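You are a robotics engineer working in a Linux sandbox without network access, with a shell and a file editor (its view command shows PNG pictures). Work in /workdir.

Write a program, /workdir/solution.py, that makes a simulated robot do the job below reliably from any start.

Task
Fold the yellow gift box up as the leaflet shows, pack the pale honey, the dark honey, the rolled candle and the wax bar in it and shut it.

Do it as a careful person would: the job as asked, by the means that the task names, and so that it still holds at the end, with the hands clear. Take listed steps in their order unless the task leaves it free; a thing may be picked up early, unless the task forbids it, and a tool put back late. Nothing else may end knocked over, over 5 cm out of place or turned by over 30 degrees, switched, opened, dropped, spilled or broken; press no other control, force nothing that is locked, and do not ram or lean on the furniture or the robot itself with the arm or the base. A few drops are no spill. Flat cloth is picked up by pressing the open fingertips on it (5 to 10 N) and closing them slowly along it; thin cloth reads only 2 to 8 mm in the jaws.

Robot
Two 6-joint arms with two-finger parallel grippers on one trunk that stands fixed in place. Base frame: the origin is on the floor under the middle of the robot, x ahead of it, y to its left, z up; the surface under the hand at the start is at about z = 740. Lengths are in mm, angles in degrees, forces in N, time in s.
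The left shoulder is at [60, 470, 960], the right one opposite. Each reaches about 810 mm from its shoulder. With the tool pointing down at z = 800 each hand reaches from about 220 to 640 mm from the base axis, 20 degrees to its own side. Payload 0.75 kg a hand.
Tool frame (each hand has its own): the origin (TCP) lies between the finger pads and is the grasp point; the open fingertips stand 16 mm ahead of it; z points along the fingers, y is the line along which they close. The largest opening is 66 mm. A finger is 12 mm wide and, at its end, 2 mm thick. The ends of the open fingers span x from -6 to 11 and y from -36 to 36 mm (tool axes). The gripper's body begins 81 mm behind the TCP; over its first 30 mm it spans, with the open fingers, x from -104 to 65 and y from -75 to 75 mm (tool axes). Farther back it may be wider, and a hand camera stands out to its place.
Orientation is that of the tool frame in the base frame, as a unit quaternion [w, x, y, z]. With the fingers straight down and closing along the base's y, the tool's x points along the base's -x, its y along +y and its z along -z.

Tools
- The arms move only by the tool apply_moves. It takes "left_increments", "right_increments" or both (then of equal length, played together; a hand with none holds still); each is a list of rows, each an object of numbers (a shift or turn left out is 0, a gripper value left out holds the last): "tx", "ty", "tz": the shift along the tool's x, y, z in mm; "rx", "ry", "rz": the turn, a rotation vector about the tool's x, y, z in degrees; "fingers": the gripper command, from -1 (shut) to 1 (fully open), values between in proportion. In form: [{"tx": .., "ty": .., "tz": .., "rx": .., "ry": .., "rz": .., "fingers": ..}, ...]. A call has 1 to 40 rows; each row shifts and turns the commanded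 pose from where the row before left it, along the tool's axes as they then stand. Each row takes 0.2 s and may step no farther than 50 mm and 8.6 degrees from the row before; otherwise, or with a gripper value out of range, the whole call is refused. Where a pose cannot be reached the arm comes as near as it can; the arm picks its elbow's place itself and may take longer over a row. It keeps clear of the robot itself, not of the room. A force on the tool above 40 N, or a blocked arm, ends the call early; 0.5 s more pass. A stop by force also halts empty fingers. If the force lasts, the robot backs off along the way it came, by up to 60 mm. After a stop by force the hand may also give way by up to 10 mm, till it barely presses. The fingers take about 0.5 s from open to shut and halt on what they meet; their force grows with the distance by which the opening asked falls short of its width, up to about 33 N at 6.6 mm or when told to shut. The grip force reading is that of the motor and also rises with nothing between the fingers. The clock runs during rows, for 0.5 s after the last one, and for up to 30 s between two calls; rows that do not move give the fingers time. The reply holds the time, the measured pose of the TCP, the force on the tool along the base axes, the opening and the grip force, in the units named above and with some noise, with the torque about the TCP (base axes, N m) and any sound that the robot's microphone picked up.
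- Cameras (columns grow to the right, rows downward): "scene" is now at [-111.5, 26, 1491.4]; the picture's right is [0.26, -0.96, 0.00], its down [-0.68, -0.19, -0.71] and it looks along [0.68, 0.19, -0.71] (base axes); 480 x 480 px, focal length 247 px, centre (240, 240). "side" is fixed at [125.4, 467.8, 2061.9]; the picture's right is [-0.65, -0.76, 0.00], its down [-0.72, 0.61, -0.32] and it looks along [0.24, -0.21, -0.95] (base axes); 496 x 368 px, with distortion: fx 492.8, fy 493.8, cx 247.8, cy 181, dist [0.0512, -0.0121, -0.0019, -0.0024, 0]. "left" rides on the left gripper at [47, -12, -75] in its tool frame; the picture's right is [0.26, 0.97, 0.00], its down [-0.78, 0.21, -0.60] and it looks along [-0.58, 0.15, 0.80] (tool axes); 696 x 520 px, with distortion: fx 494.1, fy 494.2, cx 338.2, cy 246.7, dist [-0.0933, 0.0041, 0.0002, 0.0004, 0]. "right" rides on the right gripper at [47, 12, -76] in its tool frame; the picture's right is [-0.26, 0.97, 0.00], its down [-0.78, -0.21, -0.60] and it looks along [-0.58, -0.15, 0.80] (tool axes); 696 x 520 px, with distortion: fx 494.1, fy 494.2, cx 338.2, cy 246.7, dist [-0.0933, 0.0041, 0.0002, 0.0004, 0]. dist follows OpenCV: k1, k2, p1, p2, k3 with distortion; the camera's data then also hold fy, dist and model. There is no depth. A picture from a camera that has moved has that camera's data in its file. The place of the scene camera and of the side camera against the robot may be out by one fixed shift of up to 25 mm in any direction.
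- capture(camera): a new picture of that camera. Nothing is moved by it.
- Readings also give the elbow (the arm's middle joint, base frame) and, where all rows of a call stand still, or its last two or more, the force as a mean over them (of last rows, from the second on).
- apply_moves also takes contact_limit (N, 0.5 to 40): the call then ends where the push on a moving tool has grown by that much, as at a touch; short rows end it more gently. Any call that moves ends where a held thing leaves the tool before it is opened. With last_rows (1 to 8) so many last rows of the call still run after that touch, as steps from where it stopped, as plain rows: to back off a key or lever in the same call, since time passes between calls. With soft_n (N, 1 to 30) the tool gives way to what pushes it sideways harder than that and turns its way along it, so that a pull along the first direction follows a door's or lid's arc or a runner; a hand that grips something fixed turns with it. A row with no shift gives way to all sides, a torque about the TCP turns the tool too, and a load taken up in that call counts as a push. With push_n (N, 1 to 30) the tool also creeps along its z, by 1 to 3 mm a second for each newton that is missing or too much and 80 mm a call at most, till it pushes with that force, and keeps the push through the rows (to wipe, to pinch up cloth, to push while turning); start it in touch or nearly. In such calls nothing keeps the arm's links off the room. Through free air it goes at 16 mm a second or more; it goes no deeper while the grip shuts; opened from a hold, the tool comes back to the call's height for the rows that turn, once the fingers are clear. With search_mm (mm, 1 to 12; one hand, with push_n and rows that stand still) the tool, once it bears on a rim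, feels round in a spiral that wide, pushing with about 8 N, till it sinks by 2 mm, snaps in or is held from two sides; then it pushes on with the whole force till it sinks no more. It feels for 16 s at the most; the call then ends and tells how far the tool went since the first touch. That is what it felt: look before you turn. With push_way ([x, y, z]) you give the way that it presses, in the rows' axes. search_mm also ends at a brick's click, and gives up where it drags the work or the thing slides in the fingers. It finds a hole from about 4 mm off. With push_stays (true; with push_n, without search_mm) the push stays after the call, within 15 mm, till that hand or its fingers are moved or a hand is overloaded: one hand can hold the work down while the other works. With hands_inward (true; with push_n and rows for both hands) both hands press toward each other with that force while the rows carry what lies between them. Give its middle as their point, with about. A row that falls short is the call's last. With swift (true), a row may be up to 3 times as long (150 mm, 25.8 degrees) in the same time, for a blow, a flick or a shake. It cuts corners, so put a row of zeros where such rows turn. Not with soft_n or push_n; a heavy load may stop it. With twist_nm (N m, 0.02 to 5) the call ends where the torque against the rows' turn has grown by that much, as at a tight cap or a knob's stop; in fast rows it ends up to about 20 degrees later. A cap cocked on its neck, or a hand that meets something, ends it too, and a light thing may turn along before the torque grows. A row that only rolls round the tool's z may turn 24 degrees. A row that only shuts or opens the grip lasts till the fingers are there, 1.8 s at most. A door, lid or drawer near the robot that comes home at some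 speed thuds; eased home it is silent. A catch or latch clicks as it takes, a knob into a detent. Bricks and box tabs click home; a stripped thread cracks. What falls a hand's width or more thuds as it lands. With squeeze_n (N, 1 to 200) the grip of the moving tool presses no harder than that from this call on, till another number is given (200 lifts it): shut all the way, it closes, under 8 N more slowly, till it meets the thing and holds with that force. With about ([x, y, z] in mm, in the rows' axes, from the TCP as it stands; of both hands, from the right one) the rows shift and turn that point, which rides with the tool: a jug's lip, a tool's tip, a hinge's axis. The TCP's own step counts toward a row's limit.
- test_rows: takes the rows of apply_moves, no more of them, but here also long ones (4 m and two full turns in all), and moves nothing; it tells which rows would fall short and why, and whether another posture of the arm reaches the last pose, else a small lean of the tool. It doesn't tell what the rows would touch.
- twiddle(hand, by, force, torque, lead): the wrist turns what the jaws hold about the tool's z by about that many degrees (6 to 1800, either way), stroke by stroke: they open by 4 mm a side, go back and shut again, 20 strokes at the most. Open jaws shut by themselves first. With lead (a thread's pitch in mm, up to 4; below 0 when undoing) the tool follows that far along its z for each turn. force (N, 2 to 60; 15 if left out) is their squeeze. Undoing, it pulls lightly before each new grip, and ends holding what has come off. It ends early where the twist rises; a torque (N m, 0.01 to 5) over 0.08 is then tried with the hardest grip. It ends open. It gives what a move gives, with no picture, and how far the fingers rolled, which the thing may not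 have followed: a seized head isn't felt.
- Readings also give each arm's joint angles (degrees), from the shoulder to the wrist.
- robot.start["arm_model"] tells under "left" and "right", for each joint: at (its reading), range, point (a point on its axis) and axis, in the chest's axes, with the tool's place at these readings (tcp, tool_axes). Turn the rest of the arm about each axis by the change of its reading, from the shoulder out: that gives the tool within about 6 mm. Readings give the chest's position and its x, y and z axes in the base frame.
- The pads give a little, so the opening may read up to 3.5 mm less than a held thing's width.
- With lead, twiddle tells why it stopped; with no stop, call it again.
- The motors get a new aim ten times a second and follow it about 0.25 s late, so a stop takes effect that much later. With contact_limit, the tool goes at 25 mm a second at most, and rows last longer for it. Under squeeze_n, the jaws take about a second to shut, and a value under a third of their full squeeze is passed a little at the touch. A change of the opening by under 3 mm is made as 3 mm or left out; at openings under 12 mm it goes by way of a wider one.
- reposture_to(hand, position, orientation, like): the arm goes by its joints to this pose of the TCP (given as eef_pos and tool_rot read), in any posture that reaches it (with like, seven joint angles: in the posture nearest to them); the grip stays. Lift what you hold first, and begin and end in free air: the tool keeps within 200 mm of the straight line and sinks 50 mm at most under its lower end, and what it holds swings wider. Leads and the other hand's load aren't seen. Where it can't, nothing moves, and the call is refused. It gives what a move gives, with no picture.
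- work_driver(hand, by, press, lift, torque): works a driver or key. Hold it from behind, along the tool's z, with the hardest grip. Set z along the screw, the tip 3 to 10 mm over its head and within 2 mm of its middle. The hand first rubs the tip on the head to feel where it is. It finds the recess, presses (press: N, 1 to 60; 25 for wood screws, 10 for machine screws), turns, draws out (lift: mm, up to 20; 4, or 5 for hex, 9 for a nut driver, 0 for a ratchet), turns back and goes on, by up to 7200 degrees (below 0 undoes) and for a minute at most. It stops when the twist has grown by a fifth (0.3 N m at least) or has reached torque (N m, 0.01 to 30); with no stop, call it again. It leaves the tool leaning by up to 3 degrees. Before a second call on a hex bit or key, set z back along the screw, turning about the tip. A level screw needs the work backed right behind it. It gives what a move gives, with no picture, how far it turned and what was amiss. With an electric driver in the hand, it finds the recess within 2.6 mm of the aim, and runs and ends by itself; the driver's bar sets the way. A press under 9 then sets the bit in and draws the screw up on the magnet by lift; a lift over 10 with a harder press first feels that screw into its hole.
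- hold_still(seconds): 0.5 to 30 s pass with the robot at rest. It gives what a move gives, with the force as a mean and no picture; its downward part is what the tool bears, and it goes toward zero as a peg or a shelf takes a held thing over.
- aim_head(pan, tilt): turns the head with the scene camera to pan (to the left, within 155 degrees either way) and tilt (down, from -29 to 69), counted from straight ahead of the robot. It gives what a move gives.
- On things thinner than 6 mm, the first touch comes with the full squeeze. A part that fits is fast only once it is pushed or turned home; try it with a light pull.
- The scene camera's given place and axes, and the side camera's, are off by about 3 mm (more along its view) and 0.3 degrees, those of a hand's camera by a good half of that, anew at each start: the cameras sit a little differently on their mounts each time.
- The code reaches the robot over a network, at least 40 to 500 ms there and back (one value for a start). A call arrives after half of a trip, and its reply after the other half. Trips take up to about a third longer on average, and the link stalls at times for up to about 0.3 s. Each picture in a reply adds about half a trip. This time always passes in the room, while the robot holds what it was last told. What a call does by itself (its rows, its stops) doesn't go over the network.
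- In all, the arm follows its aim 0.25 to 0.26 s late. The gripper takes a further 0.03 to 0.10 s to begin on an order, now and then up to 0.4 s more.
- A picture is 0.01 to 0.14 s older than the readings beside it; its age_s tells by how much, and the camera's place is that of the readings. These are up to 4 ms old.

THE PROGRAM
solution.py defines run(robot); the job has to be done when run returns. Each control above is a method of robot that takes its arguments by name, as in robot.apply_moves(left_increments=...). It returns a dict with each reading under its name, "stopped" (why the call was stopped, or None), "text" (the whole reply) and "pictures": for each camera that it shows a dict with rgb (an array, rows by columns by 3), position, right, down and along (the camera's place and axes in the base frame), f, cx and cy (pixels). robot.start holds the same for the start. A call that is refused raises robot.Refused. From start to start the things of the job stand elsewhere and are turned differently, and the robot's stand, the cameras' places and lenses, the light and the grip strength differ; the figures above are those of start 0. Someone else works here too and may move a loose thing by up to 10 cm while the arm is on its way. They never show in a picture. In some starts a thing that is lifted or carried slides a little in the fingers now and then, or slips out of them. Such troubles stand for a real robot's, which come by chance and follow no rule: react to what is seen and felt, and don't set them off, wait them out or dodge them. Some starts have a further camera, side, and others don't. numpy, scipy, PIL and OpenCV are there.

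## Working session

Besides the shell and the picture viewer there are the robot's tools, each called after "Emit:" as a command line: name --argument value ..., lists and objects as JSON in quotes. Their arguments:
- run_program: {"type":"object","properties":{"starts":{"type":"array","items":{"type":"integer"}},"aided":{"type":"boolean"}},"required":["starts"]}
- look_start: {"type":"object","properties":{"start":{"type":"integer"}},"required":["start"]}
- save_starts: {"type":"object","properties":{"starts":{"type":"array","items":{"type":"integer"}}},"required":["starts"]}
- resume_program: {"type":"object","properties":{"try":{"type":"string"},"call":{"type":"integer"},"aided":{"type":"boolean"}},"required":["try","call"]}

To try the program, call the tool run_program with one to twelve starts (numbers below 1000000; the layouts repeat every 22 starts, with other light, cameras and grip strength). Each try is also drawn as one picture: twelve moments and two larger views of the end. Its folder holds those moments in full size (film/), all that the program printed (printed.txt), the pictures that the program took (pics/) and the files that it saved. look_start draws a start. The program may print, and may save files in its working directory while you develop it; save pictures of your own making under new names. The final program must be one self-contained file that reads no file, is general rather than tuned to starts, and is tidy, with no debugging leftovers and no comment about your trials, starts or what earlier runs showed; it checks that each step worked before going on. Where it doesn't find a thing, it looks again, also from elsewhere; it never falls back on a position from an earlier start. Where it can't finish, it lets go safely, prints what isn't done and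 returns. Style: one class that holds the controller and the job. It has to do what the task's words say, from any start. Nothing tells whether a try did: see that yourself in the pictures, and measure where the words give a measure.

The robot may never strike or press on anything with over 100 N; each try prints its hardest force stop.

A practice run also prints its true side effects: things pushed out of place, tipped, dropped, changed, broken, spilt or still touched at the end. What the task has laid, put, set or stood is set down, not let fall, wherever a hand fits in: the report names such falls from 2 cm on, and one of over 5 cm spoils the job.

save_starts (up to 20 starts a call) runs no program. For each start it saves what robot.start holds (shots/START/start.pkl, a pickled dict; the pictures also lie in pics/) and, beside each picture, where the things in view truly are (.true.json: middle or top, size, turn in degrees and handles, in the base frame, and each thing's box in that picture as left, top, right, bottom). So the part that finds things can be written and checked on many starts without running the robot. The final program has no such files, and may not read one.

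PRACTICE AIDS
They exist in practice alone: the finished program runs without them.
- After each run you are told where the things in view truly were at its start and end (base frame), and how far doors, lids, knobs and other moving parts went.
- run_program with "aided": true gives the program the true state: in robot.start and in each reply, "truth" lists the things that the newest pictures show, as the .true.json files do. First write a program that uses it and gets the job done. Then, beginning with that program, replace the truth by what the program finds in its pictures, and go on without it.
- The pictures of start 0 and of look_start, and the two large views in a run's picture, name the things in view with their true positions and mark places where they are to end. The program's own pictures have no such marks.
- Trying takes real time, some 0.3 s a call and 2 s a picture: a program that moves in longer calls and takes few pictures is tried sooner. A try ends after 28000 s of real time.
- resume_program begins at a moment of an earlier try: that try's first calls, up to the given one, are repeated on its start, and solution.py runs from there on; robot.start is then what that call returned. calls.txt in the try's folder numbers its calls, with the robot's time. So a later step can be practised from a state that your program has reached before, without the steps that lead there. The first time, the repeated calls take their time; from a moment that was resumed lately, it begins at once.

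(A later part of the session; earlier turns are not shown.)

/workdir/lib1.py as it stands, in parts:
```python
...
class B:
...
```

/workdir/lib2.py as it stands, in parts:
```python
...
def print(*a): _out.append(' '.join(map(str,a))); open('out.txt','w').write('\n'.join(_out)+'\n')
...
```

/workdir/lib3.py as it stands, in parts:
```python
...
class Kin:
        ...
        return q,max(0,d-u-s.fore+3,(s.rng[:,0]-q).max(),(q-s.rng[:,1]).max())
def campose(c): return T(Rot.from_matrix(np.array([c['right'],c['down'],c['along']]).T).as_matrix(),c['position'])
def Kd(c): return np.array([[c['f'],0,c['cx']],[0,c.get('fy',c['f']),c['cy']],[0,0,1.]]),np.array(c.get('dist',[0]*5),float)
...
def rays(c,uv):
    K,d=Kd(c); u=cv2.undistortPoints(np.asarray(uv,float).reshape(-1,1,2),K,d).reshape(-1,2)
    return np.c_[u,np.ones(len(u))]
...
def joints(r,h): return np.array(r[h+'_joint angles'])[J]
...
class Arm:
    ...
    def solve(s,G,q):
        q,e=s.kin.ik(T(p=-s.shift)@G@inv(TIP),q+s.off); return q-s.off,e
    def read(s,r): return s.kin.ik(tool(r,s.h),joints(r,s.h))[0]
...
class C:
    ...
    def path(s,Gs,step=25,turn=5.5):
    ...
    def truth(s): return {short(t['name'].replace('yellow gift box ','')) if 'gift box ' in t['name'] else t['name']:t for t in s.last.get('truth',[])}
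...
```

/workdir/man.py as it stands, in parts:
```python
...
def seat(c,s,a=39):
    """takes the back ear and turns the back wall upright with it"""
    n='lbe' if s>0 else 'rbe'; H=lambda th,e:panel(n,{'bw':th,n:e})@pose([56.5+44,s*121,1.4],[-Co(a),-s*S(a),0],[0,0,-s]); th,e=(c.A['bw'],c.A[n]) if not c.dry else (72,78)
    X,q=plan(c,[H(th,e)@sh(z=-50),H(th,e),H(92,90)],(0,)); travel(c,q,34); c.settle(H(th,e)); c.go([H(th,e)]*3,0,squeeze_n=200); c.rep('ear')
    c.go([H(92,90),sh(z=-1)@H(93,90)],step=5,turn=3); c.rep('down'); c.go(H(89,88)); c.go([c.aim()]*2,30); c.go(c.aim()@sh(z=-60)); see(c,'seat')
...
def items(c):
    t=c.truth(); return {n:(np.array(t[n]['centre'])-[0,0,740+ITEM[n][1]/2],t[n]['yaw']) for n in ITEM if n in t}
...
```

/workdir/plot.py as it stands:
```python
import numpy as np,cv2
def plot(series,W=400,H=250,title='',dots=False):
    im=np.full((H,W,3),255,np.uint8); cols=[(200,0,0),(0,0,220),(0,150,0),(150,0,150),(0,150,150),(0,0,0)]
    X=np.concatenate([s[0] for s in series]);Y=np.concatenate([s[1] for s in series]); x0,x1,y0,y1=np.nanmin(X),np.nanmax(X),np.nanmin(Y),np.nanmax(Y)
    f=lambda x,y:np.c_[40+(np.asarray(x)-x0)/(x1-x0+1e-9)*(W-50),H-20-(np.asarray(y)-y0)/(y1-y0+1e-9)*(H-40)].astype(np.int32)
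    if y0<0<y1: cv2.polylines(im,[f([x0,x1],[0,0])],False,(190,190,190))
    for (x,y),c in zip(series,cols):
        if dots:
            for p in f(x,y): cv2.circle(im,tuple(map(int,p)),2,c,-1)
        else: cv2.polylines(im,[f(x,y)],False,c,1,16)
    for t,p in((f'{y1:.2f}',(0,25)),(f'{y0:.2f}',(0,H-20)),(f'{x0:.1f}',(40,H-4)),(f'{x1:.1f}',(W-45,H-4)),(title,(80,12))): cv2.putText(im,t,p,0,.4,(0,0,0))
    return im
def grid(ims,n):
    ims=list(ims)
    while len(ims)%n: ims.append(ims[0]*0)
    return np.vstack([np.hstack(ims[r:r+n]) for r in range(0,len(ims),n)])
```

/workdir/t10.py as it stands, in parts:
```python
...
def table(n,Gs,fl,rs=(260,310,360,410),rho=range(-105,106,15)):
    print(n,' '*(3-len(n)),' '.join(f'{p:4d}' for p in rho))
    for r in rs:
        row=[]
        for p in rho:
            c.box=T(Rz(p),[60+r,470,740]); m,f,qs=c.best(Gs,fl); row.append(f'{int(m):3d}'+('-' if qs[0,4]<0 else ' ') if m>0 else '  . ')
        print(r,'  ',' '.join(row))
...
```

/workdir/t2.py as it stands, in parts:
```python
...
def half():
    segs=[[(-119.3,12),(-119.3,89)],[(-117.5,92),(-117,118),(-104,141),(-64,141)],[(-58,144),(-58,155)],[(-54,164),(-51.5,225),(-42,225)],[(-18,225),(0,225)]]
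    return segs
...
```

View /workdir/v/a.png

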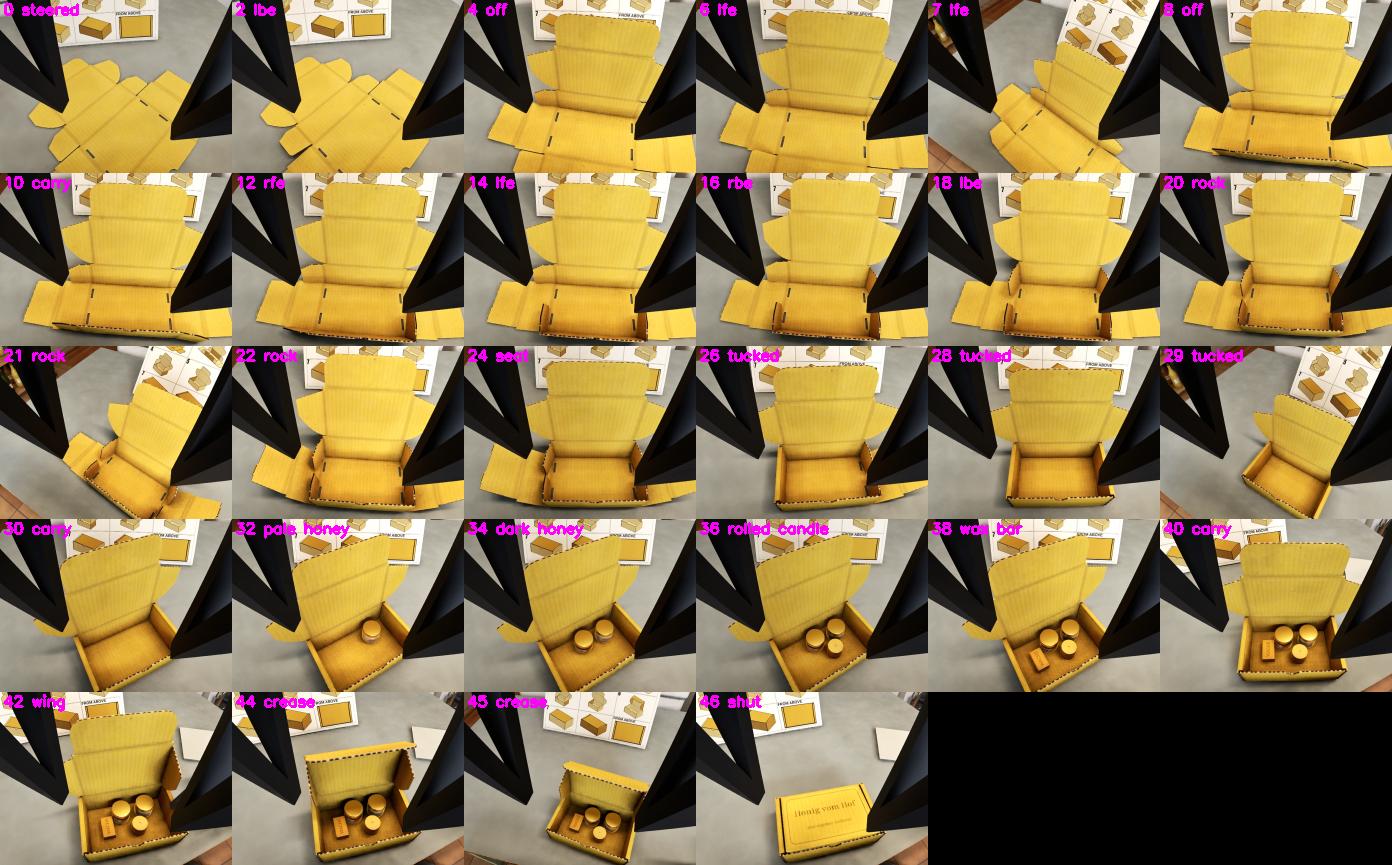

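View /workdir/v/b.png

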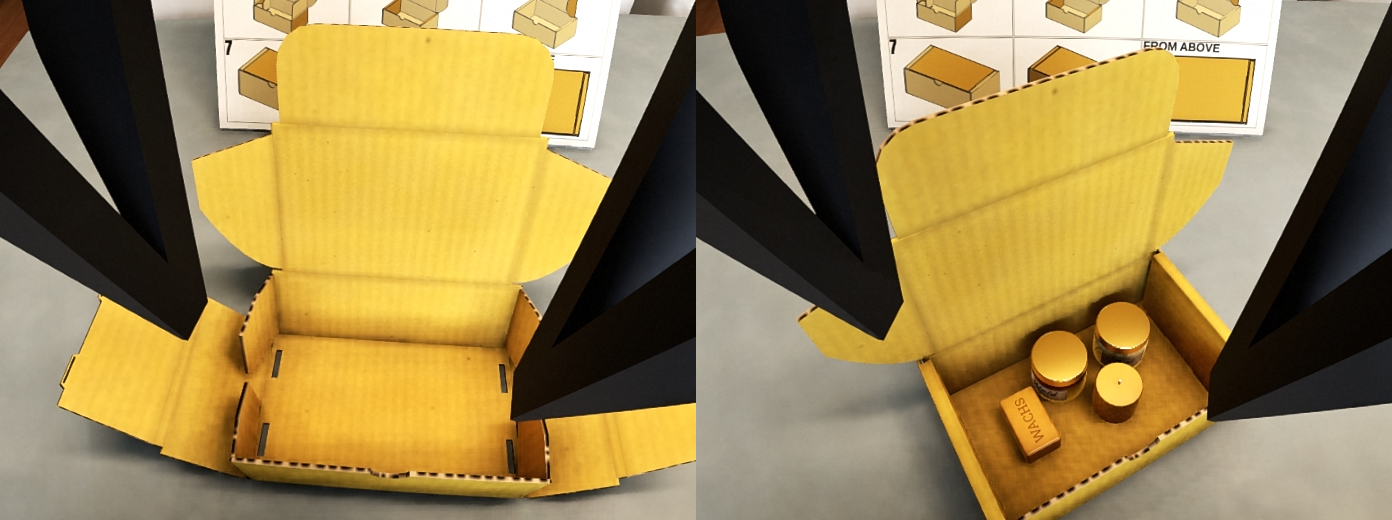

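```bash
mkdir -p /workdir/src && cd /workdir && python3 - <<'E'
from lib3 import *
p=pickle.load(open('shots/0/start.pkl','rb'))['pictures']['left']
for poly in([(150,0),(207,298),(187,340),(0,250)],[(677,0),(514,372),(512,421),(695,411)]):
    print(rays(p,[(695-x,519-y) for x,y in poly])[:,:2].round(3).tolist())
E
cat > src/1_geometry.py <<'E'
"""Folds the yellow gift box, packs the honey, the candle and the wax in it and shuts it.

Lengths are in mm, angles in degrees and forces in N. A pose is a 4 x 4 matrix, and a hand's pose is that of
the point between its fingertips. The box frame lies on the table under the middle of the box's base, with x
toward the lid and y to the left; `side` is 1 on the box's left and -1 on its right, `end` is 1 at its back
and -1 at its front.
"""
from types import SimpleNamespace

import cv2
import numpy as np
from scipy.spatial.transform import Rotation

# ---------------------------------------------------------------- rigid motions

X, Y, Z = np.eye(3)
SAME = np.eye(4)


def sin(angle):
    return np.sin(np.radians(angle))


def cos(angle):
    return np.cos(np.radians(angle))


def atan2(y, x):
    return np.degrees(np.arctan2(y, x))


def acos(value):
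    return np.degrees(np.arccos(np.clip(value, -1, 1)))


def wrap(angle):
    return (angle + 180) % 360 - 180


def norm(vectors):
    return np.linalg.norm(vectors, axis=-1)


def unit(vectors):
    return np.asarray(vectors, float) / np.maximum(norm(vectors), 1e-9)[..., None]


def frame(axes, origin):
    pose = np.eye(4)
    pose[:3, :3], pose[:3, 3] = axes, origin
    return pose


def shift(x=0., y=0., z=0.):
    return frame(np.eye(3), (x, y, z))


def turn(axis, angle, pivot=(0, 0, 0)):
    axes = cv2.Rodrigues(unit(axis) * np.radians(angle))[0]
    return frame(axes, pivot - axes @ pivot)


def spin(index, angles):
    """Rotation matrices about one coordinate axis, for any array of angles."""
    axes = np.zeros(np.shape(angles) + (3, 3))
    i, j = (index + 1) % 3, (index + 2) % 3
    axes[..., index, index] = 1
    axes[..., i, i] = axes[..., j, j] = cos(angles)
    axes[..., j, i] = sin(angles)
    axes[..., i, j] = -axes[..., j, i]
    return axes


def invert(pose):
    return frame(pose[:3, :3].T, -pose[:3, :3].T @ pose[:3, 3])


def apply(poses, points):
    points = np.asarray(points, float)
    origins = poses[..., None, :3, 3] if points.ndim > 1 else poses[..., :3, 3]
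    return points @ np.swapaxes(poses[..., :3, :3], -1, -2) + origins


def difference(start, goal):
    """The shift and the rotation vector that lead from one pose to another, in the axes of the first."""
    step = invert(start) @ goal
    return step[:3, 3], Rotation.from_matrix(step[:3, :3]).as_rotvec(degrees=True)


def nudge(offset, rotation):
    return shift(*offset) @ turn(rotation, norm(rotation))


def blend(start, goal, part):
    offset, rotation = difference(start, goal)
    return start @ nudge(offset * part, rotation * part)


def hand_pose(tip, along=-Z, jaws=Y):
    """The fingers point `along` and close along `jaws`."""
    z = unit(along)
    x = unit(np.cross(jaws, z))
    return frame(np.c_[x, np.cross(z, x), z], tip)


def between(keys, count):
    """Rows of numbers that run through the key rows, with `count` steps from each to the next."""
    keys = np.array(keys, float)
    return np.vstack([keys[:1]] + [np.linspace(a, b, count + 1)[1:] for a, b in zip(keys, keys[1:])])


def lattice(*axes):
    return np.stack(np.meshgrid(*axes, indexing="ij"), -1).reshape(-1, len(axes)).astype(float)


TABLE_Z = 740.
FLIP = turn(Z, 180)


def on_table(places):
    """The poses of places (x, y, yaw) on the table."""
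    places = np.asarray(places, float)
    poses = np.zeros(places.shape[:-1] + (4, 4))
    poses[..., :3, :3] = spin(2, places[..., 2])
    poses[..., :2, 3] = places[..., :2]
    poses[..., 2:, 3] = TABLE_Z, 1
    return poses


# ---------------------------------------------------------------- the arms

MOVING_JOINTS = [0, 1, 3, 4, 5, 6]
UPPER_ARM, FOREARM, HAND = np.array([59.55, 0, 300]), 300., 199.8
TIP = shift(4, 0, 16)
# The joints' give: degrees of sag for each N m of weight, degrees lost to friction (at rest and for each N m),
# and N m for each degree under a push.
SAG = np.array([0, .166, .134, .6, .4, 0])
FRICTION = np.array([.21, .63, .46, .2, .29, .31])
LOAD_FRICTION = np.array([0, .083, 0, .107, .18, 0])
STIFFNESS = np.array([2.5, 4.2, 7, .8, 2.5, .5])
# How far the readings may be off: six joint zeros, the shoulder's place, the camera's place and its turn.
ERROR_SPREAD = np.r_[[3.] * 6, [3.] * 3, [2.] * 3, [.2] * 3]
# Corners of the fingers, their rail, the motor mount, the camera and the wrist.
HAND_CORNERS = np.vstack([lattice((-6, 6), (-36, 36), (0,)), lattice((-29, 21), (-75, 75), (-97, -127)),
                          lattice((-108,), (-28, 28), (-97, -135)), lattice((61,), (-35, 35), (-78, -125)),
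                          lattice((-39, 31), (-40, 40), (-240,))])


def chain(arm, q):
    """The TCP's pose at these joint angles, a point on each joint's axis, and the axes."""
    waist = spin(2, arm.sign * q[0])
    upper = waist @ spin(1, q[1])
    fore = upper @ spin(1, q[2])
    rolled = fore @ spin(2, arm.sign * q[3])
    tool = rolled @ spin(1, q[4]) @ spin(2, arm.sign * q[5])
    elbow = arm.shoulder + upper @ UPPER_ARM
    wrist = elbow + fore[:, 2] * FOREARM
    points = [arm.shoulder, arm.shoulder, elbow, elbow + fore[:, 2] * 200, wrist, wrist + tool[:, 2] * 105]
    axes = [arm.sign * Z, waist[:, 1], waist[:, 1], arm.sign * fore[:, 2], rolled[:, 1], arm.sign * tool[:, 2]]
    return frame(tool, wrist + tool[:, 2] * HAND), np.array(points), np.array(axes)


def joints_for(arm, tcp, bend):
    """Joint angles for any array of TCP poses, with the wrist bent forward (1) or back (-1)."""
    wrist = tcp[..., :3, 3] - tcp[..., :3, 2] * HAND - arm.shoulder
    span, upper, offset = norm(wrist), norm(UPPER_ARM), atan2(UPPER_ARM[0], UPPER_ARM[2])
    waist = atan2(wrist[..., 1], wrist[..., 0])
    shoulder = (atan2(norm(wrist[..., :2]), wrist[..., 2]) - offset
                - acos((upper ** 2 + span ** 2 - FOREARM ** 2) / (2 * upper * span)))
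    elbow = 180 + offset - acos((upper ** 2 + FOREARM ** 2 - span ** 2) / (2 * upper * FOREARM))
    rest = spin(1, -shoulder - elbow) @ spin(2, -waist) @ tcp[..., :3, :3]
    roll, pitch = atan2(bend * rest[..., 1, 2], bend * rest[..., 0, 2]), bend * acos(rest[..., 2, 2])
    rest = spin(1, -pitch) @ spin(2, -roll) @ rest
    twist = atan2(rest[..., 1, 0], rest[..., 0, 0])
    return np.stack([arm.sign * waist, shoulder, elbow, arm.sign * roll, pitch, arm.sign * twist], -1)


def nearest_joints(arm, tcp, like):
    options = [like + wrap(joints_for(arm, tcp, bend) - like) for bend in (1, -1)]
    return min(options, key=lambda q: np.abs(q - like).sum())


def tip_at(arm, q):
    """Where the fingertips truly are when the motors read q."""
    return shift(*arm.errors[6:9]) @ chain(arm, q + arm.errors[:6])[0] @ TIP


def posture_for(arm, pose, like):
    """What the motors have to read for the fingertips to be at the pose."""
    tcp = shift(*-arm.errors[6:9]) @ pose @ invert(TIP)
    return nearest_joints(arm, tcp, like + arm.errors[:6]) - arm.errors[:6]


def leeway(arm, paths, bend):
    """How many degrees the joints keep from their ends and from stretched postures along each path."""
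    q = joints_for(arm, shift(*-arm.errors[6:9]) @ paths @ invert(TIP), bend)
    q = np.unwrap(q, period=360, axis=-2) - arm.errors[:6]
    spare = np.concatenate([q - arm.limits[:, 0], arm.limits[:, 1] - q, abs(q[..., 4:5]) - 4, q[..., 2:3] - 20], -1)
    return spare.min((-1, -2)), q[..., 0, :]


def weight_torques(arm, q):
    tcp, points, axes = chain(arm, q)
    middles = points[1:5] + (points[2:] - points[1:5]) * np.array([[.7], [.55], [.5], [.5]])
    middles = np.vstack([middles, apply(tcp, [-12, 0, -110])])
    weights = np.outer([.8, .32, .41, .12, .7], -9.81e-3 * Z)
    return np.array([0] + [axes[j] @ np.cross(middles[j - 1:] - points[j], weights[j - 1:]).sum(0) for j in range(1, 6)])


# ---------------------------------------------------------------- the box

CARD = 2.8


def blank_panels():
    """Each panel of the flat blank: its parent, a point on its crease, the crease's direction and its outline."""
    def mirrored(*half):
        return list(half) + [(x, -y) for x, y in half[::-1]]

    panels = {
        "base": (None, (0, 0), Z, mirrored((-56.5, 93.3), (56.5, 93.3))),
        "front": ("base", (-56.5, 0), Y, mirrored((-56.5, 90), (-119.3, 90))),
        "back": ("base", (56.5, 0), -Y, mirrored((56.5, 90), (119.5, 90))),
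        "lid": ("back", (119.5, 0), -Y, mirrored((119.5, 82), (229.2, 82))),
        "tuck": ("lid", (229.2, 0), -Y,
                 mirrored((229.2, 78.2), (265, 78.2), (273.1, 76.7), (280.4, 72.2), (285.3, 65.6), (287.6, 55.2)))}
    ear = np.array([(59.8, 90), (117.3, 90), (115.8, 117.2), (102.3, 142.7), (64.3, 142.7), (60, 138.5)])
    wing = [(122.8, 82), (123.9, 91), (127.7, 100), (134.3, 109.6), (143.8, 118.9), (157.5, 129.3), (169.2, 136.4),
            (204.3, 136.4), (223.6, 82)]
    flaps = [("front ear", "front", ear * (-1, 1)), ("back ear", "back", ear), ("wing", "lid", wing),
             ("outer", "base", [(-58.2, 93.3), (58.2, 93.3), (58.2, 156.3), (-58.2, 156.3)]),
             ("top", "outer", [(-54, 156.3), (54, 156.3), (54, 163.2), (-54, 163.2)]),
             ("inner", "top", [(-53.9, 163.2), (53.9, 163.2), (51, 224.4), (-51, 224.4)])]
    for side in (1, -1):
        for name, parent, outline in flaps:
            outline = np.array(outline) * (1, side)
            panels[name, side] = (parent if parent in panels else (parent, side), outline[0], side * X, outline)
    for name, (parent, pivot, axis, outline) in panels.items():
        outline = np.array(outline, float)
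        outline = outline[::int(np.sign(cv2.contourArea(outline.astype(np.float32), True)))]
        outward = unit((np.roll(outline, -1, 0) - outline) @ [[0, -1], [1, 0]])
        panels[name] = SimpleNamespace(parent=parent, pivot=np.r_[pivot, CARD / 2], axis=axis, outward=outward,
                                       corners=np.c_[outline, np.full(len(outline), CARD / 2)],
                                       reach=(outline * outward).sum(1))
        panels[name].moved_by = [name] + (panels[parent].moved_by if parent else [])
    return panels


PANELS = blank_panels()
CREASES = list(PANELS)[1:]
STATE = ["x", "y", "yaw"] + CREASES
MOVED_BY = np.array([[key not in PANELS or key in panel.moved_by for key in STATE] for panel in PANELS.values()])


def edge_samples():
    """Rows of panel number, x, y, outward x, outward y, and whether the card is cut (1) or slotted (2) there."""
    rows = []
    for number, (name, panel) in enumerate(PANELS.items()):
        for start, stop, outward in zip(panel.corners[:, :2], np.roll(panel.corners[:, :2], -1, 0), panel.outward):
            count = max(1, int(norm(stop - start) / 5))
            for point in start + np.outer((np.arange(count) + .5) / count, stop - start):
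                creased = any((other.outward @ (point + .3 * outward) < other.reach).all() for other in PANELS.values())
                notch = name == "front" and abs(point[1]) < 13 and not creased
                tab = abs(point[1]) > 224 and 17 < abs(point[0]) < 43
                if not notch and not tab:
                    rows.append([number, *point, *outward, not creased])
    for end, side, x, wall in lattice((1, -1), (1, -1), (21, 25, 30, 35, 39), (1, -1)):
        rows.append([0, end * x, side * (87 - 2.3 * wall), 0, side * wall, 2])
    return np.array(rows, float)


EDGES = edge_samples()
EDGE_PANEL = EDGES[:, 0].astype(int)


def folded(name, angles):
    """Takes points of the flat blank to where they are in the box frame when the creases stand at these angles."""
    panel = PANELS[name]
    return SAME if name == "base" else folded(panel.parent, angles) @ turn(panel.axis, angles.get(name, 0), panel.pivot)


def panel_poses(state):
    poses = {"base": on_table([state["x"], state["y"], state["yaw"]])}
    for name in CREASES:
        panel = PANELS[name]
        poses[name] = poses[panel.parent] @ turn(panel.axis, state[name], panel.pivot)
    return np.array(list(poses.values()))


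def box_corners(angles):
    return np.vstack([apply(folded(name, angles), panel.corners) for name, panel in PANELS.items()])


E
cat > src/3_vision.py <<'E'
# ---------------------------------------------------------------- seeing the box

# What the open fingers hide from the left hand's camera, as directions in that camera's frame.
FINGER_SHADOWS = [[(.5, .8), (.31, -.05), (.35, -.14), (1., .18), (1., .8)],
                  [(-.8, .8), (-.32, -.2), (-.32, -.31), (-1., -.3), (-1., .8)]]
JITTER_SPREAD = np.r_[[.7] * 3, [.15] * 3]


def project(view, points):
    """The pixels at which points of the base frame appear."""
    x, y, z = np.moveaxis(apply(invert(view.camera), points), -1, 0)
    x, y = x / np.maximum(z, 1), y / np.maximum(z, 1)
    k1, k2, p1, p2, k3 = view.distortion
    r = np.minimum(x * x + y * y, 2)
    gain = 1 + k1 * r + k2 * r ** 2 + k3 * r ** 3
    bent = [x * gain + 2 * p1 * x * y + p2 * (r + 2 * x * x), y * gain + p1 * (r + 2 * y * y) + 2 * p2 * x * y]
    return np.clip(np.stack(bent, -1) * view.focal + view.centre, -3000, 3000)


def sample(image, pixels):
    """The image's values between its pixels; 0 outside it."""
    rows = pixels.astype(np.float32).reshape(-1, pixels.shape[-2], 2)
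    return cv2.remap(image, rows, None, cv2.INTER_LINEAR).reshape(pixels.shape[:-1] + image.shape[2:])


def camera_pose(picture):
    axes = np.array([picture["right"], picture["down"], picture["along"]]).T
    return frame(Rotation.from_matrix(axes).as_matrix(), picture["position"])


def make_view(picture, arm=None, q=None):
    """A picture with its camera, how yellow it is, and where it shows card (1), none (-1) or only the robot (0)."""
    rgb = picture["rgb"].astype(np.float32)
    yellow = np.maximum(np.minimum(rgb[..., 0], 1.15 * rgb[..., 1]) - rgb[..., 2], 0)
    view = SimpleNamespace(
        rgb=rgb, yellow=cv2.GaussianBlur(yellow, (0, 0), .8), camera=camera_pose(picture), arm=arm, q=q,
        focal=np.array([picture["f"], picture.get("fy", picture["f"])]), centre=np.array([picture["cx"], picture["cy"]]),
        distortion=np.array(picture.get("dist", [0] * 5), float), jitter=np.zeros(6))
    hidden = np.zeros(yellow.shape, np.uint8)
    if arm is None:
        hidden[rgb.max(2) < 85] = 1
    else:
        for shadow in FINGER_SHADOWS:
            points = 100 * np.c_[np.array(shadow) * (-arm.sign, 1), np.ones(len(shadow))]
            cv2.fillPoly(hidden, [project(view, apply(view.camera, points)).astype(np.int32)], 1)
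        hidden = cv2.dilate(hidden, np.ones((25, 25), np.uint8))
        mount_camera(view)
    hidden[:4] = hidden[-4:] = hidden[:, :4] = hidden[:, -4:] = 1
    view.open = 1 - hidden.astype(np.float32)
    view.tint = yellow / (rgb.max(2) + 30)
    view.card = np.clip((view.tint - .37) / .1, -1, 1) * view.open
    return view


def mount_camera(view):
    errors = view.arm.errors
    mount = view.arm.mount @ nudge(errors[9:12] + view.jitter[:3], errors[12:] + view.jitter[3:])
    view.camera = tip_at(view.arm, view.q) @ invert(TIP) @ mount


def silhouette(view, poses, scale=1):
    corners = [apply(pose, panel.corners) for pose, panel in zip(poses, PANELS.values())]
    pixels = ((project(view, np.vstack(corners)) + .5) / scale - .5) * 8
    mask = np.zeros(np.array(view.card.shape) // scale, np.uint8)
    for outline in np.split(pixels.astype(np.int32), np.cumsum([len(c) for c in corners])[:-1]):
        cv2.fillConvexPoly(mask, outline, 1, shift=3)
    return mask


def climb(score, start, steps, rounds):
    """A pattern search for the nearest peak of a score; the steps are halved from round to round."""
    best, top = np.array(start, float), score(start)
    moves = np.vstack([np.diag(steps), -np.diag(steps)]).astype(float)
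    for _ in range(rounds):
        improved = True
        while improved:
            improved = False
            for move in moves:
                value = score(best + move)
                if value > top:
                    best, top, improved = best + move, value, True
        moves /= 2
    return best, top


def overlay(views, state):
    """The box moved on the table to where it best covers the yellow in the views."""
    shape = panel_poses(dict(state, x=0, y=0, yaw=0))
    small = [cv2.resize(view.card, None, fx=.25, fy=.25, interpolation=cv2.INTER_AREA) for view in views]

    def score(place):
        poses = on_table(place) @ shift(z=-TABLE_Z) @ shape
        return sum((card * silhouette(view, poses, 4)).sum() for view, card in zip(views, small))

    place, _ = climb(score, [state[key] for key in STATE[:3]], (8, 8, 4), 4)
    return {**state, **dict(zip(STATE, place))}


def expected_edges(view, state):
    """The points at which the yellow should end in the view, each with the way in which it ends."""
    poses = panel_poses(state)
    eye = view.camera[:3, 3]
    axes, origins = poses[EDGE_PANEL, :3, :3], poses[EDGE_PANEL, :3, 3]
    middle = np.einsum("nij,nj->ni", axes[..., :2], EDGES[:, 1:3]) + axes[..., 2] * CARD / 2 + origins
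    outward = np.einsum("nij,nj->ni", axes[..., :2], EDGES[:, 3:5])
    facing = axes[..., 2] * np.sign(((eye - middle) * axes[..., 2]).sum(1))[:, None]
    near, far = middle + facing * CARD / 2, middle - facing * CARD / 2
    pixel, far_pixel, along, out = project(view, np.array([near, far, near + np.cross(facing, outward), near + outward]))
    normal = unit((along - pixel) @ [[0, -1], [1, 0]])
    normal *= np.sign(((out - pixel) * normal).sum(1))[:, None]
    band = ((far_pixel - pixel) * normal).sum(1)
    backed = sample(silhouette(view, poses), pixel + normal * (np.maximum(band, 0) + 3.5)[:, None]) > 0
    seen = sample(view.open, pixel) > .9
    for number, (pose, panel) in enumerate(zip(poses, PANELS.values())):
        start, stop = (apply(shift(z=-CARD / 2) @ invert(pose), points) for points in (eye, near))
        behind = np.flatnonzero(seen & (stop[:, 2] * start[2] < 0) & (EDGE_PANEL != number))
        crossing = start + (stop[behind] - start) * (start[2] / (start[2] - stop[behind, 2]))[:, None]
        seen[behind] = (crossing[:, :2] @ panel.outward.T > panel.reach + 2).any(1)
    kind = EDGES[:, 5]
    front = seen & (~backed | (kind == 2) | (kind == 1) & (band > 1))
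    rear = seen & backed & (kind == 1) & (band > 1.5)
    return SimpleNamespace(
        panel=np.r_[EDGE_PANEL[front], EDGE_PANEL[rear]], point=np.r_[near[front], far[rear]], poses=poses,
        pixel=np.r_[pixel[front], far_pixel[rear]], normal=np.r_[normal[front], -normal[rear]],
        weight=np.where(np.r_[kind[front], kind[rear]] > 0, 1, .3))


def edge_strength(view, edges, offsets):
    """How sharply (0 to 1) the yellow ends at these distances from each expected edge."""
    spots = edges.pixel[:, None] + edges.normal[:, None] * offsets[:, None]
    along = edges.normal[:, None] @ [[0, -1], [1, 0]]
    inside, outside = (sum(sample(view.yellow, spots + edges.normal[:, None] * step + along * slide)
                           for slide in (-2.5, 0, 2.5)) / 3 for step in (-1.2, 1.2))
    return np.maximum(inside - outside, 0) / 130 * (sample(view.open, spots) > .9)


def edge_score(view, state):
    """Grows with each expected edge that shows, and falls with each that doesn't."""
    edges = expected_edges(view, state)
    if not len(edges.panel):
        return 0
    strength = edge_strength(view, edges, np.arange(-2, 2.1)).max(1)
    return (edges.weight * (np.minimum(strength / .3, 1) - .45)).sum()


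def match_edges(view, state, radius):
    """Notes in the view where each expected edge is really seen, within a radius in pixels."""
    view.edges = edges = expected_edges(view, state)
    edges.local = np.einsum("nji,nj->ni", edges.poses[edges.panel, :3, :3], edges.point - edges.poses[edges.panel, :3, 3])
    edges.found = np.zeros(len(edges.panel), bool)
    if len(edges.panel):
        offsets = np.arange(-radius, radius + .1, .5)
        strength = edge_strength(view, edges, offsets)
        best = (np.sqrt(strength) * (1 - .4 * (offsets / max(radius, 8)) ** 2)).argmax(1)
        edges.found = (strength[np.arange(len(best)), best] > .12) & (abs(offsets[best]) < radius)
        edges.pixel = edges.pixel + edges.normal * offsets[best, None]


def twist(axis, pivot=None):
    """The motion of a degree about an axis through a pivot or, without one, of a millimetre along it."""
    return np.r_[0, 0, 0, axis] if pivot is None else np.radians(np.r_[axis, np.cross(pivot, axis)])


def adjust(views, state, guess, spread, tolerance, jitter=1., calibrate=False):
    """One robust Gauss-Newton step on the matched edges.

    It moves the box's state, held to a guess by its spread, each view's own jitter and, when calibrating, the
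    errors of the arm that took the views.
    """
    arm, poses, count = views[0].arm, panel_poses(state), len(STATE)
    creases = [twist(pose[:3, :3] @ panel.axis, apply(pose, panel.pivot)) for pose, panel in zip(poses, PANELS.values())]
    scale = np.r_[[spread.get(key, 0) for key in STATE], ERROR_SPREAD * calibrate, np.tile(JITTER_SPREAD * jitter, len(views))]
    away = np.concatenate([[state[key] - guess[key] for key in STATE], arm.errors] + [view.jitter for view in views])
    matrix, pull = np.eye(len(scale)), -away * (scale > 0) / np.maximum(scale, 1e-9)
    for number, view in enumerate(views):
        edges, camera = view.edges, view.camera
        points = np.einsum("nij,nj->ni", poses[edges.panel, :3, :3], edges.local) + poses[edges.panel, :3, 3]
        misses = ((project(view, points + np.array([0 * X, X, Y, Z])[:, None]) - edges.pixel) * edges.normal).sum(2)
        edges.miss, slope = misses[0], (misses[1:] - misses[0]).T
        _, pivots, axes = chain(arm, view.q + arm.errors[:6])
        mount = [twist(axis) for axis in camera[:3, :3].T] + [twist(axis, camera[:3, 3]) for axis in camera[:3, :3].T]
        body = [twist(axis, pivot) for axis, pivot in zip(axes, pivots)] + [twist(X), twist(Y), twist(Z)]
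        lever = np.c_[np.cross(points, slope), slope]
        rows = np.zeros((len(points), len(scale)))
        rows[:, :count] = lever @ np.array([twist(X), twist(Y)] + creases).T * MOVED_BY[edges.panel]
        rows[:, count:count + 15] = -lever @ np.array(body + mount).T
        rows[:, count + 15 + 6 * number:count + 21 + 6 * number] = rows[:, count + 9:count + 15]
        rows *= scale
        weight = edges.found * edges.weight / (1 + (edges.miss / tolerance) ** 2) ** 2 / (2 * tolerance ** 2)
        matrix += rows.T @ (rows * weight[:, None])
        pull -= rows.T @ (weight * edges.miss)
    step = np.linalg.solve(matrix, pull) * scale
    arm.errors = arm.errors + step[count:count + 15]
    for view, change in zip(views, step[count + 15:].reshape(-1, 6)):
        view.jitter = view.jitter + change
        mount_camera(view)
    return {key: state[key] + change for key, change in zip(STATE, step)}


def refine(views, state, guess, spread, radii, jitter=1.):
    for radius in radii:
        for view in views:
            match_edges(view, state, radius)
        for _ in range(2):
            state = adjust(views, state, guess, spread, radius / 2, jitter)
    return state


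def fit_box(views, guess, doubts):
    """The box's state in the views. `doubts` gives the range to search for each crease that may have moved far."""
    spread = {**dict.fromkeys(CREASES, 3), "x": 50, "y": 50, "yaw": 20, **dict.fromkeys(doubts, 15)}
    state = refine(views, overlay(views, guess), guess, spread, (14, 8, 5))
    for crease, (low, high) in doubts.items():
        options = [state] + [{**state, crease: angle} for angle in np.arange(low, high, 3.)]
        state = max(options, key=lambda option: sum(edge_score(view, option) for view in views))
        guess = {**guess, crease: state[crease]}
    return refine(views, state, guess, spread, (6, 4, 3))


def support(views, name=None):
    """How many expected edge points of a panel, or of the whole box, were seen in their place, and what share that is."""
    good = np.concatenate([view.edges.found & (abs(view.edges.miss) < 2) for view in views])
    if name is not None:
        good = good[MOVED_BY[np.concatenate([view.edges.panel for view in views]), STATE.index(name)]]
    return good.sum(), good.sum() / max(len(good), 1)


E
cat > ld.py <<'E'
import glob,pickle,time,sys
for _f in sorted(glob.glob('/workdir/src/[0-9]*.py')): exec(compile(open(_f).read(),_f,'exec'))
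from plot import grid
np.set_printoptions(precision=1,suppress=True,linewidth=200)
exec(open('/workdir/src/truth.py').read())
def mkarm(start,h):
    import lib3
    k=lib3.Kin(start,h); return SimpleNamespace(name=h,sign=k.sg,shoulder=k.o,limits=k.rng,errors=np.zeros(15),mount=invert(lib3.tool(start,h))@camera_pose(start['pictures'][h]))
def readq(arm,r):
    import lib3
    return nearest_joints(arm,lib3.tool(r,arm.name),lib3.joints(r,arm.name))
def draw(v,flip=True):
    im=(v.rgb[...,::-1]*(.6+.4*v.open[...,None])).astype(np.uint8).copy(); e=v.edges
    for p,n,f,m in zip(e.pixel,e.normal,e.found,e.miss): cv2.circle(im,tuple(((p+n*m)*8).astype(int).tolist()),10,(255,0,0) if f and abs(m)<2 else (0,0,255),-1,16,3)
    return im[::-1,::-1].copy() if flip else im
E
cat > src/truth.py <<'E'
SHORT={'front':'fw','back':'bw','lid':'lid','tuck':'tuck','x':'x','y':'y','yaw':'yaw'}
for _s,_k in((1,'l'),(-1,'r')): SHORT.update({(n,_s):_k+a for n,a in(('front ear','fe'),('back ear','be'),('wing','lw'),('outer','ow'),('top','wt'),('inner','iw'))})
LONG={v:k for k,v in SHORT.items()}
def true_state(things,yaw=0):
    sh=lambda k:{'lid':'lid','tuck flap':'tuck'}.get(k,''.join(w[0] for w in k.split()))
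    t={sh(t['name'].replace('yellow gift box ','')) if 'gift box ' in t['name'] else t['name']:t for t in things}
    s={LONG[k]:v['now'] for k,v in t.items() if 'now' in v and k in LONG}; b=t.get('yellow gift box')
    if b:
        A=[(0,0)]; B=[b['centre'][:2]]
        for n,p in{'row':(0,-93.3),'low':(0,93.3),'fw':(-56.5,0),'bw':(56.5,0)}.items():
            if n in t and 'pivot' in t[n]: A.append(p); B.append(t[n]['pivot'][:2])
        A=np.array(A,float);B=np.array(B); a=A-A.mean(0);q=B-B.mean(0); y=yaw+(b['yaw']+90-yaw+90)%180-90
        y=atan2((a[:,0]*q[:,1]-a[:,1]*q[:,0]).sum()+4e3*sin(y),(a*q).sum()+4e3*cos(y)); p=B.mean(0)-spin(2,y)[:2,:2]@A.mean(0); s.update(x=p[0],y=p[1],yaw=y)
    return s
E
cat > u1.py <<'E'
from ld import *
st=pickle.load(open('shots/0/start.pkl','rb')); arm=mkarm(st,'left'); arm.errors[:9]=[-.21,-.02,.08,0,1.49,-1.39,4.4,-1.1,0]
L=[l for l in pickle.load(open('data/096.pkl','rb'))['log'] if 'truth' in l]; rng=np.random.default_rng(0); ims=[]; T=dict.fromkeys(STATE,0)
for i,l in enumerate(L):
    T={**T,**{LONG[k]:v for k,v in l['A'].items()},**true_state(l['truth'])}; v=make_view(l['pic'],arm,readq(arm,l['read']))
    g={k:T[k]+rng.normal()*(12 if k in'xy' else 5 if k=='yaw' else 3*(abs(T[k])>10)) if isinstance(k,str) else T[k]+rng.normal()*3*(abs(T[k])>10) for k in STATE}
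    t=time.time(); s=fit_box([v],g,{}); n,f=support([v])
    print(i,l['tag'],f'{time.time()-t:.1f}s',n,round(f,2),np.array([s[k]-T[k] for k in STATE[:3]]),' '.join(f'{SHORT[k]}{s[k]-T[k]:+.0f}({support([v],k)[0]})' for k in CREASES if abs(s[k]-T[k])>2.5 and support([v],k)[0]>3)); ims.append(draw(v))
cv2.imwrite('v/a.png',grid([ims[i] for i in eval(sys.argv[1])],2))
E
python3 u1.py "[2,22,28,44]"
```

```text
[[0.439, 0.578], [0.306, -0.052], [0.348, -0.139], [0.762, 0.047]]
[[-0.702, 0.596], [-0.323, -0.205], [-0.32, -0.307], [-0.726, -0.298]]
0 steered 0.0s 200 1.0 [-0.1  2.2  0.2] 
1 steered 0.0s 243 1.0 [-1.   1.1  0.1] 
2 lbe 0.0s 208 0.99 [-0.   1.7  0.2] 
3 lbe 0.0s 251 1.0 [-0.7  0.2  0.3] 
4 off 0.0s 150 0.91 [-0.   0.5  0.2] 
5 off 0.0s 200 0.97 [-1.5  0.6  0.4] 
6 lfe 0.0s 164 0.94 [-0.7  0.9  0.2] 
7 lfe 0.0s 194 0.97 [-2.2  0.7  0.2] 
8 off 0.1s 278 0.93 [-0.9  0.7  0.2] 
9 off 0.1s 250 0.93 [-1.1  0.7  0.3] 
10 carry 0.1s 275 0.92 [-1.   1.1  0.2] 
11 carry 0.1s 242 0.92 [-1.1 -0.2  0.3] 
12 rfe 0.0s 200 0.87 [-0.3  1.   0.4] 
13 rfe 0.0s 203 0.96 [-1.4  0.8  0.4] 
14 lfe 0.0s 218 0.86 [-0.7  0.6  0.2] 
15 lfe 0.0s 224 0.94 [-1.5  0.9  0.2] fw-3(52)
16 rbe 0.1s 228 0.86 [-0.6  1.1  0.1] 
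17 rbe 0.1s 219 0.94 [-1.9  1.3  0.2] 
18 lbe 0.1s 255 0.89 [-0.5  1.1  0.1] fw-3(60)
19 lbe 0.1s 240 0.92 [-1.8  1.1  0. ] fw-3(53)
20 rock 0.1s 264 0.87 [-0.9  1.4  0. ] tuck+3(40)
21 rock 0.1s 257 0.88 [-1.2  0.7  0. ] 
22 rock 0.1s 251 0.84 [-0.6  1.4  0.2] tuck+3(40) rfe-3(5)
23 rock 0.1s 272 0.93 [-1.7  0.8  0.1] 
24 seat 0.1s 251 0.86 [-0.9  1.3 -0. ] 
25 seat 0.1s 276 0.91 [-2.8  0.7  0. ] fw-8(56) rbe+4(13)
26 tucked 0.1s 198 0.83 [-0.1  0.9  0.3] row-4(18)
27 tucked 0.1s 121 0.44 [12.8 -2.9  1.5] fw+6(30) bw+5(55) rfe+3(10)
28 tucked 0.0s 146 0.69 [0.7 0.8 0.2] 
29 tucked 0.0s 152 0.66 [-0.4  0.4  0.3] lfe+3(4)
30 carry 0.0s 135 0.8 [0.4 1.7 0.3] lwt-4(22)
31 carry 0.1s 175 0.76 [-0.6  1.   0.3] lwt-3(24)
32 pale honey 0.1s 130 0.75 [-1.   1.3  0.3] lwt+5(18) rbe+3(4)
33 pale honey 0.0s 178 0.7 [0.9 1.3 0.3] lwt+4(21)
34 dark honey 0.0s 160 0.82 [-1.5  1.1  0.3] 
35 dark honey 0.0s 192 0.7 [1.2 1.5 0.4] row-4(16) rwt+4(4)
36 rolled candle 0.0s 128 0.68 [-0.2  1.5  0.4] lfe-4(9) lbe-6(10)
37 rolled candle 0.0s 185 0.82 [-0.5  0.9  0.4] row+3(11)
38 wax bar 0.0s 108 0.73 [-4.7 -0.7  0.1] fw-6(11) bw-4(78) lid+3(75)
39 wax bar 0.0s 184 0.79 [-0.8  0.5  0.1] lwt+4(26) row+5(10)
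40 carry 0.0s 74 0.43 [17.2 -7.3 -0.1] bw+6(51) tuck-3(42)
41 carry 0.0s 126 0.72 [ 3.7 -0.9 -0.2] fw-3(47) bw+3(57) lid-3(57)
42 wing 0.0s 165 0.75 [ 1.7 -0.3  0.3] 
43 wing 0.0s 108 0.62 [-8.8  3.9 -0.6] bw-5(60) lid+3(60)
44 crease 0.0s 171 0.73 [ 3.1 -0.2  0.3] 
45 crease 0.0s 158 0.55 [18.2 -3.4  0.1] fw+3(31) bw+6(101) tuck-6(88)
46 shut 0.0s 113 0.78 [2.2 0.9 0.2] bw+3(26) tuck-3(19) row-3(9)
```

View /workdir/v/a.png

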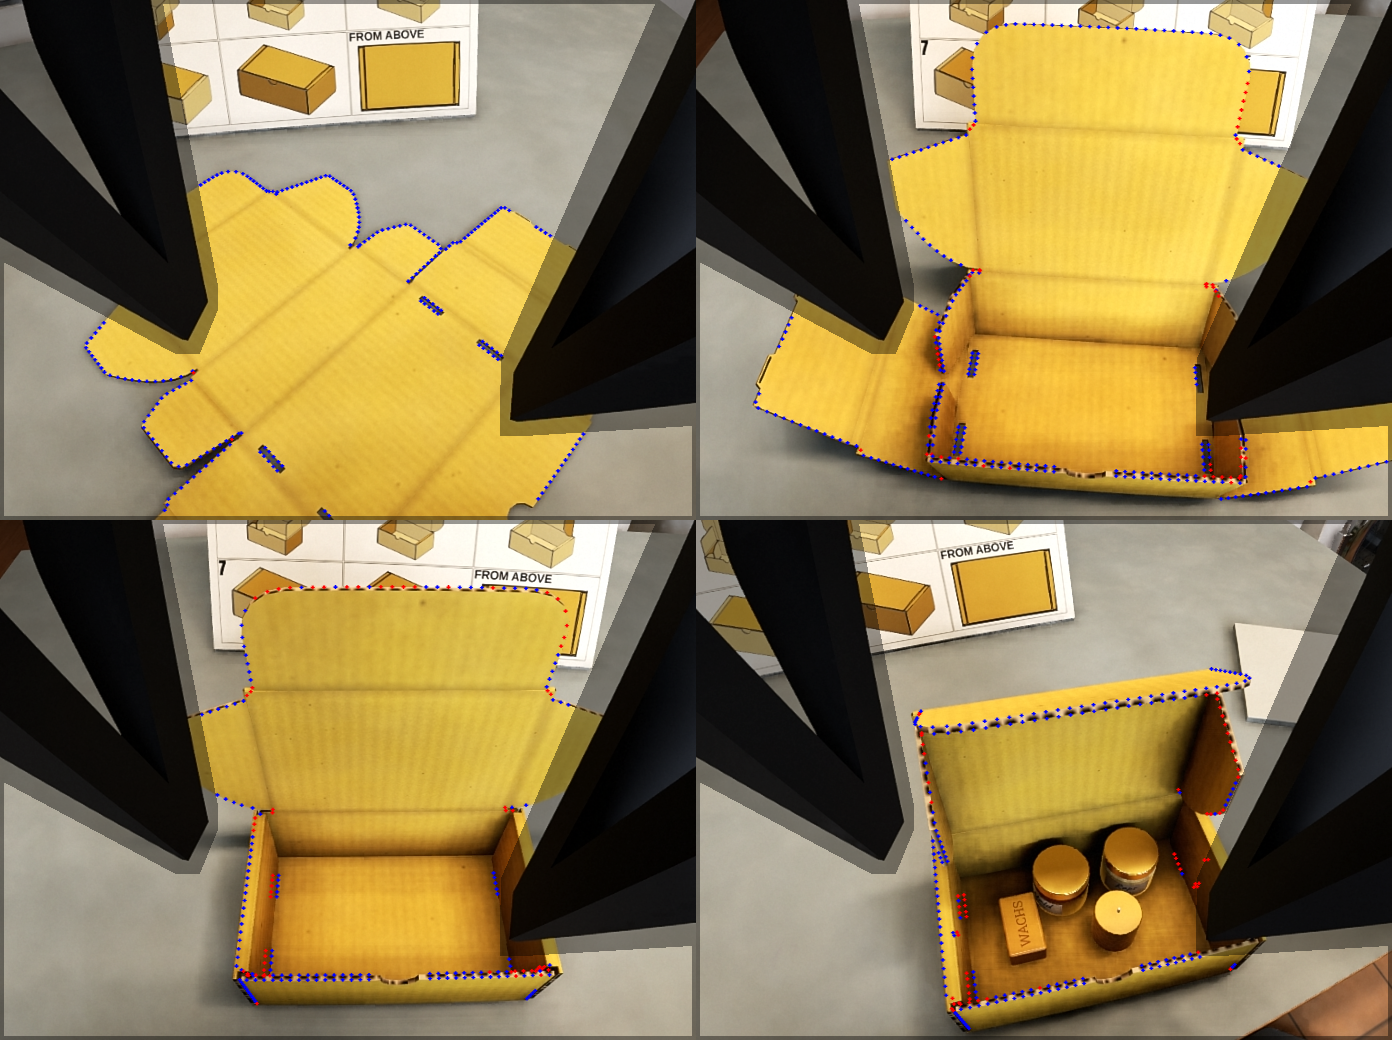

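```bash
cd /workdir && cat > u2.py <<'E'
from ld import *
ims=[]
for n,c,yaw in((15,(656,288),15),(19,(686,349),10)):
    st=pickle.load(open(f'shots/{n}/start.pkl','rb')); F=on_table([*c,yaw])@shift(-96.5)
    for cam in('scene','left','right'):
        v=make_view(st['pictures'][cam]); g=lattice(np.arange(310,-20,-1),np.arange(230,-230,-1)); P=apply(F,np.c_[g[:,0]*sin(27),g[:,1],g[:,0]*cos(27)]).reshape(330,460,3)
        im=sample(v.rgb,project(v,P))[...,::-1].astype(np.uint8).copy(); cv2.rectangle(im,(20,13),(440,310),(255,0,0),1); ims.append(im)
cv2.imwrite('v/a.png',grid(ims,3))
E
python3 u2.py
```

```text
(no output)
```

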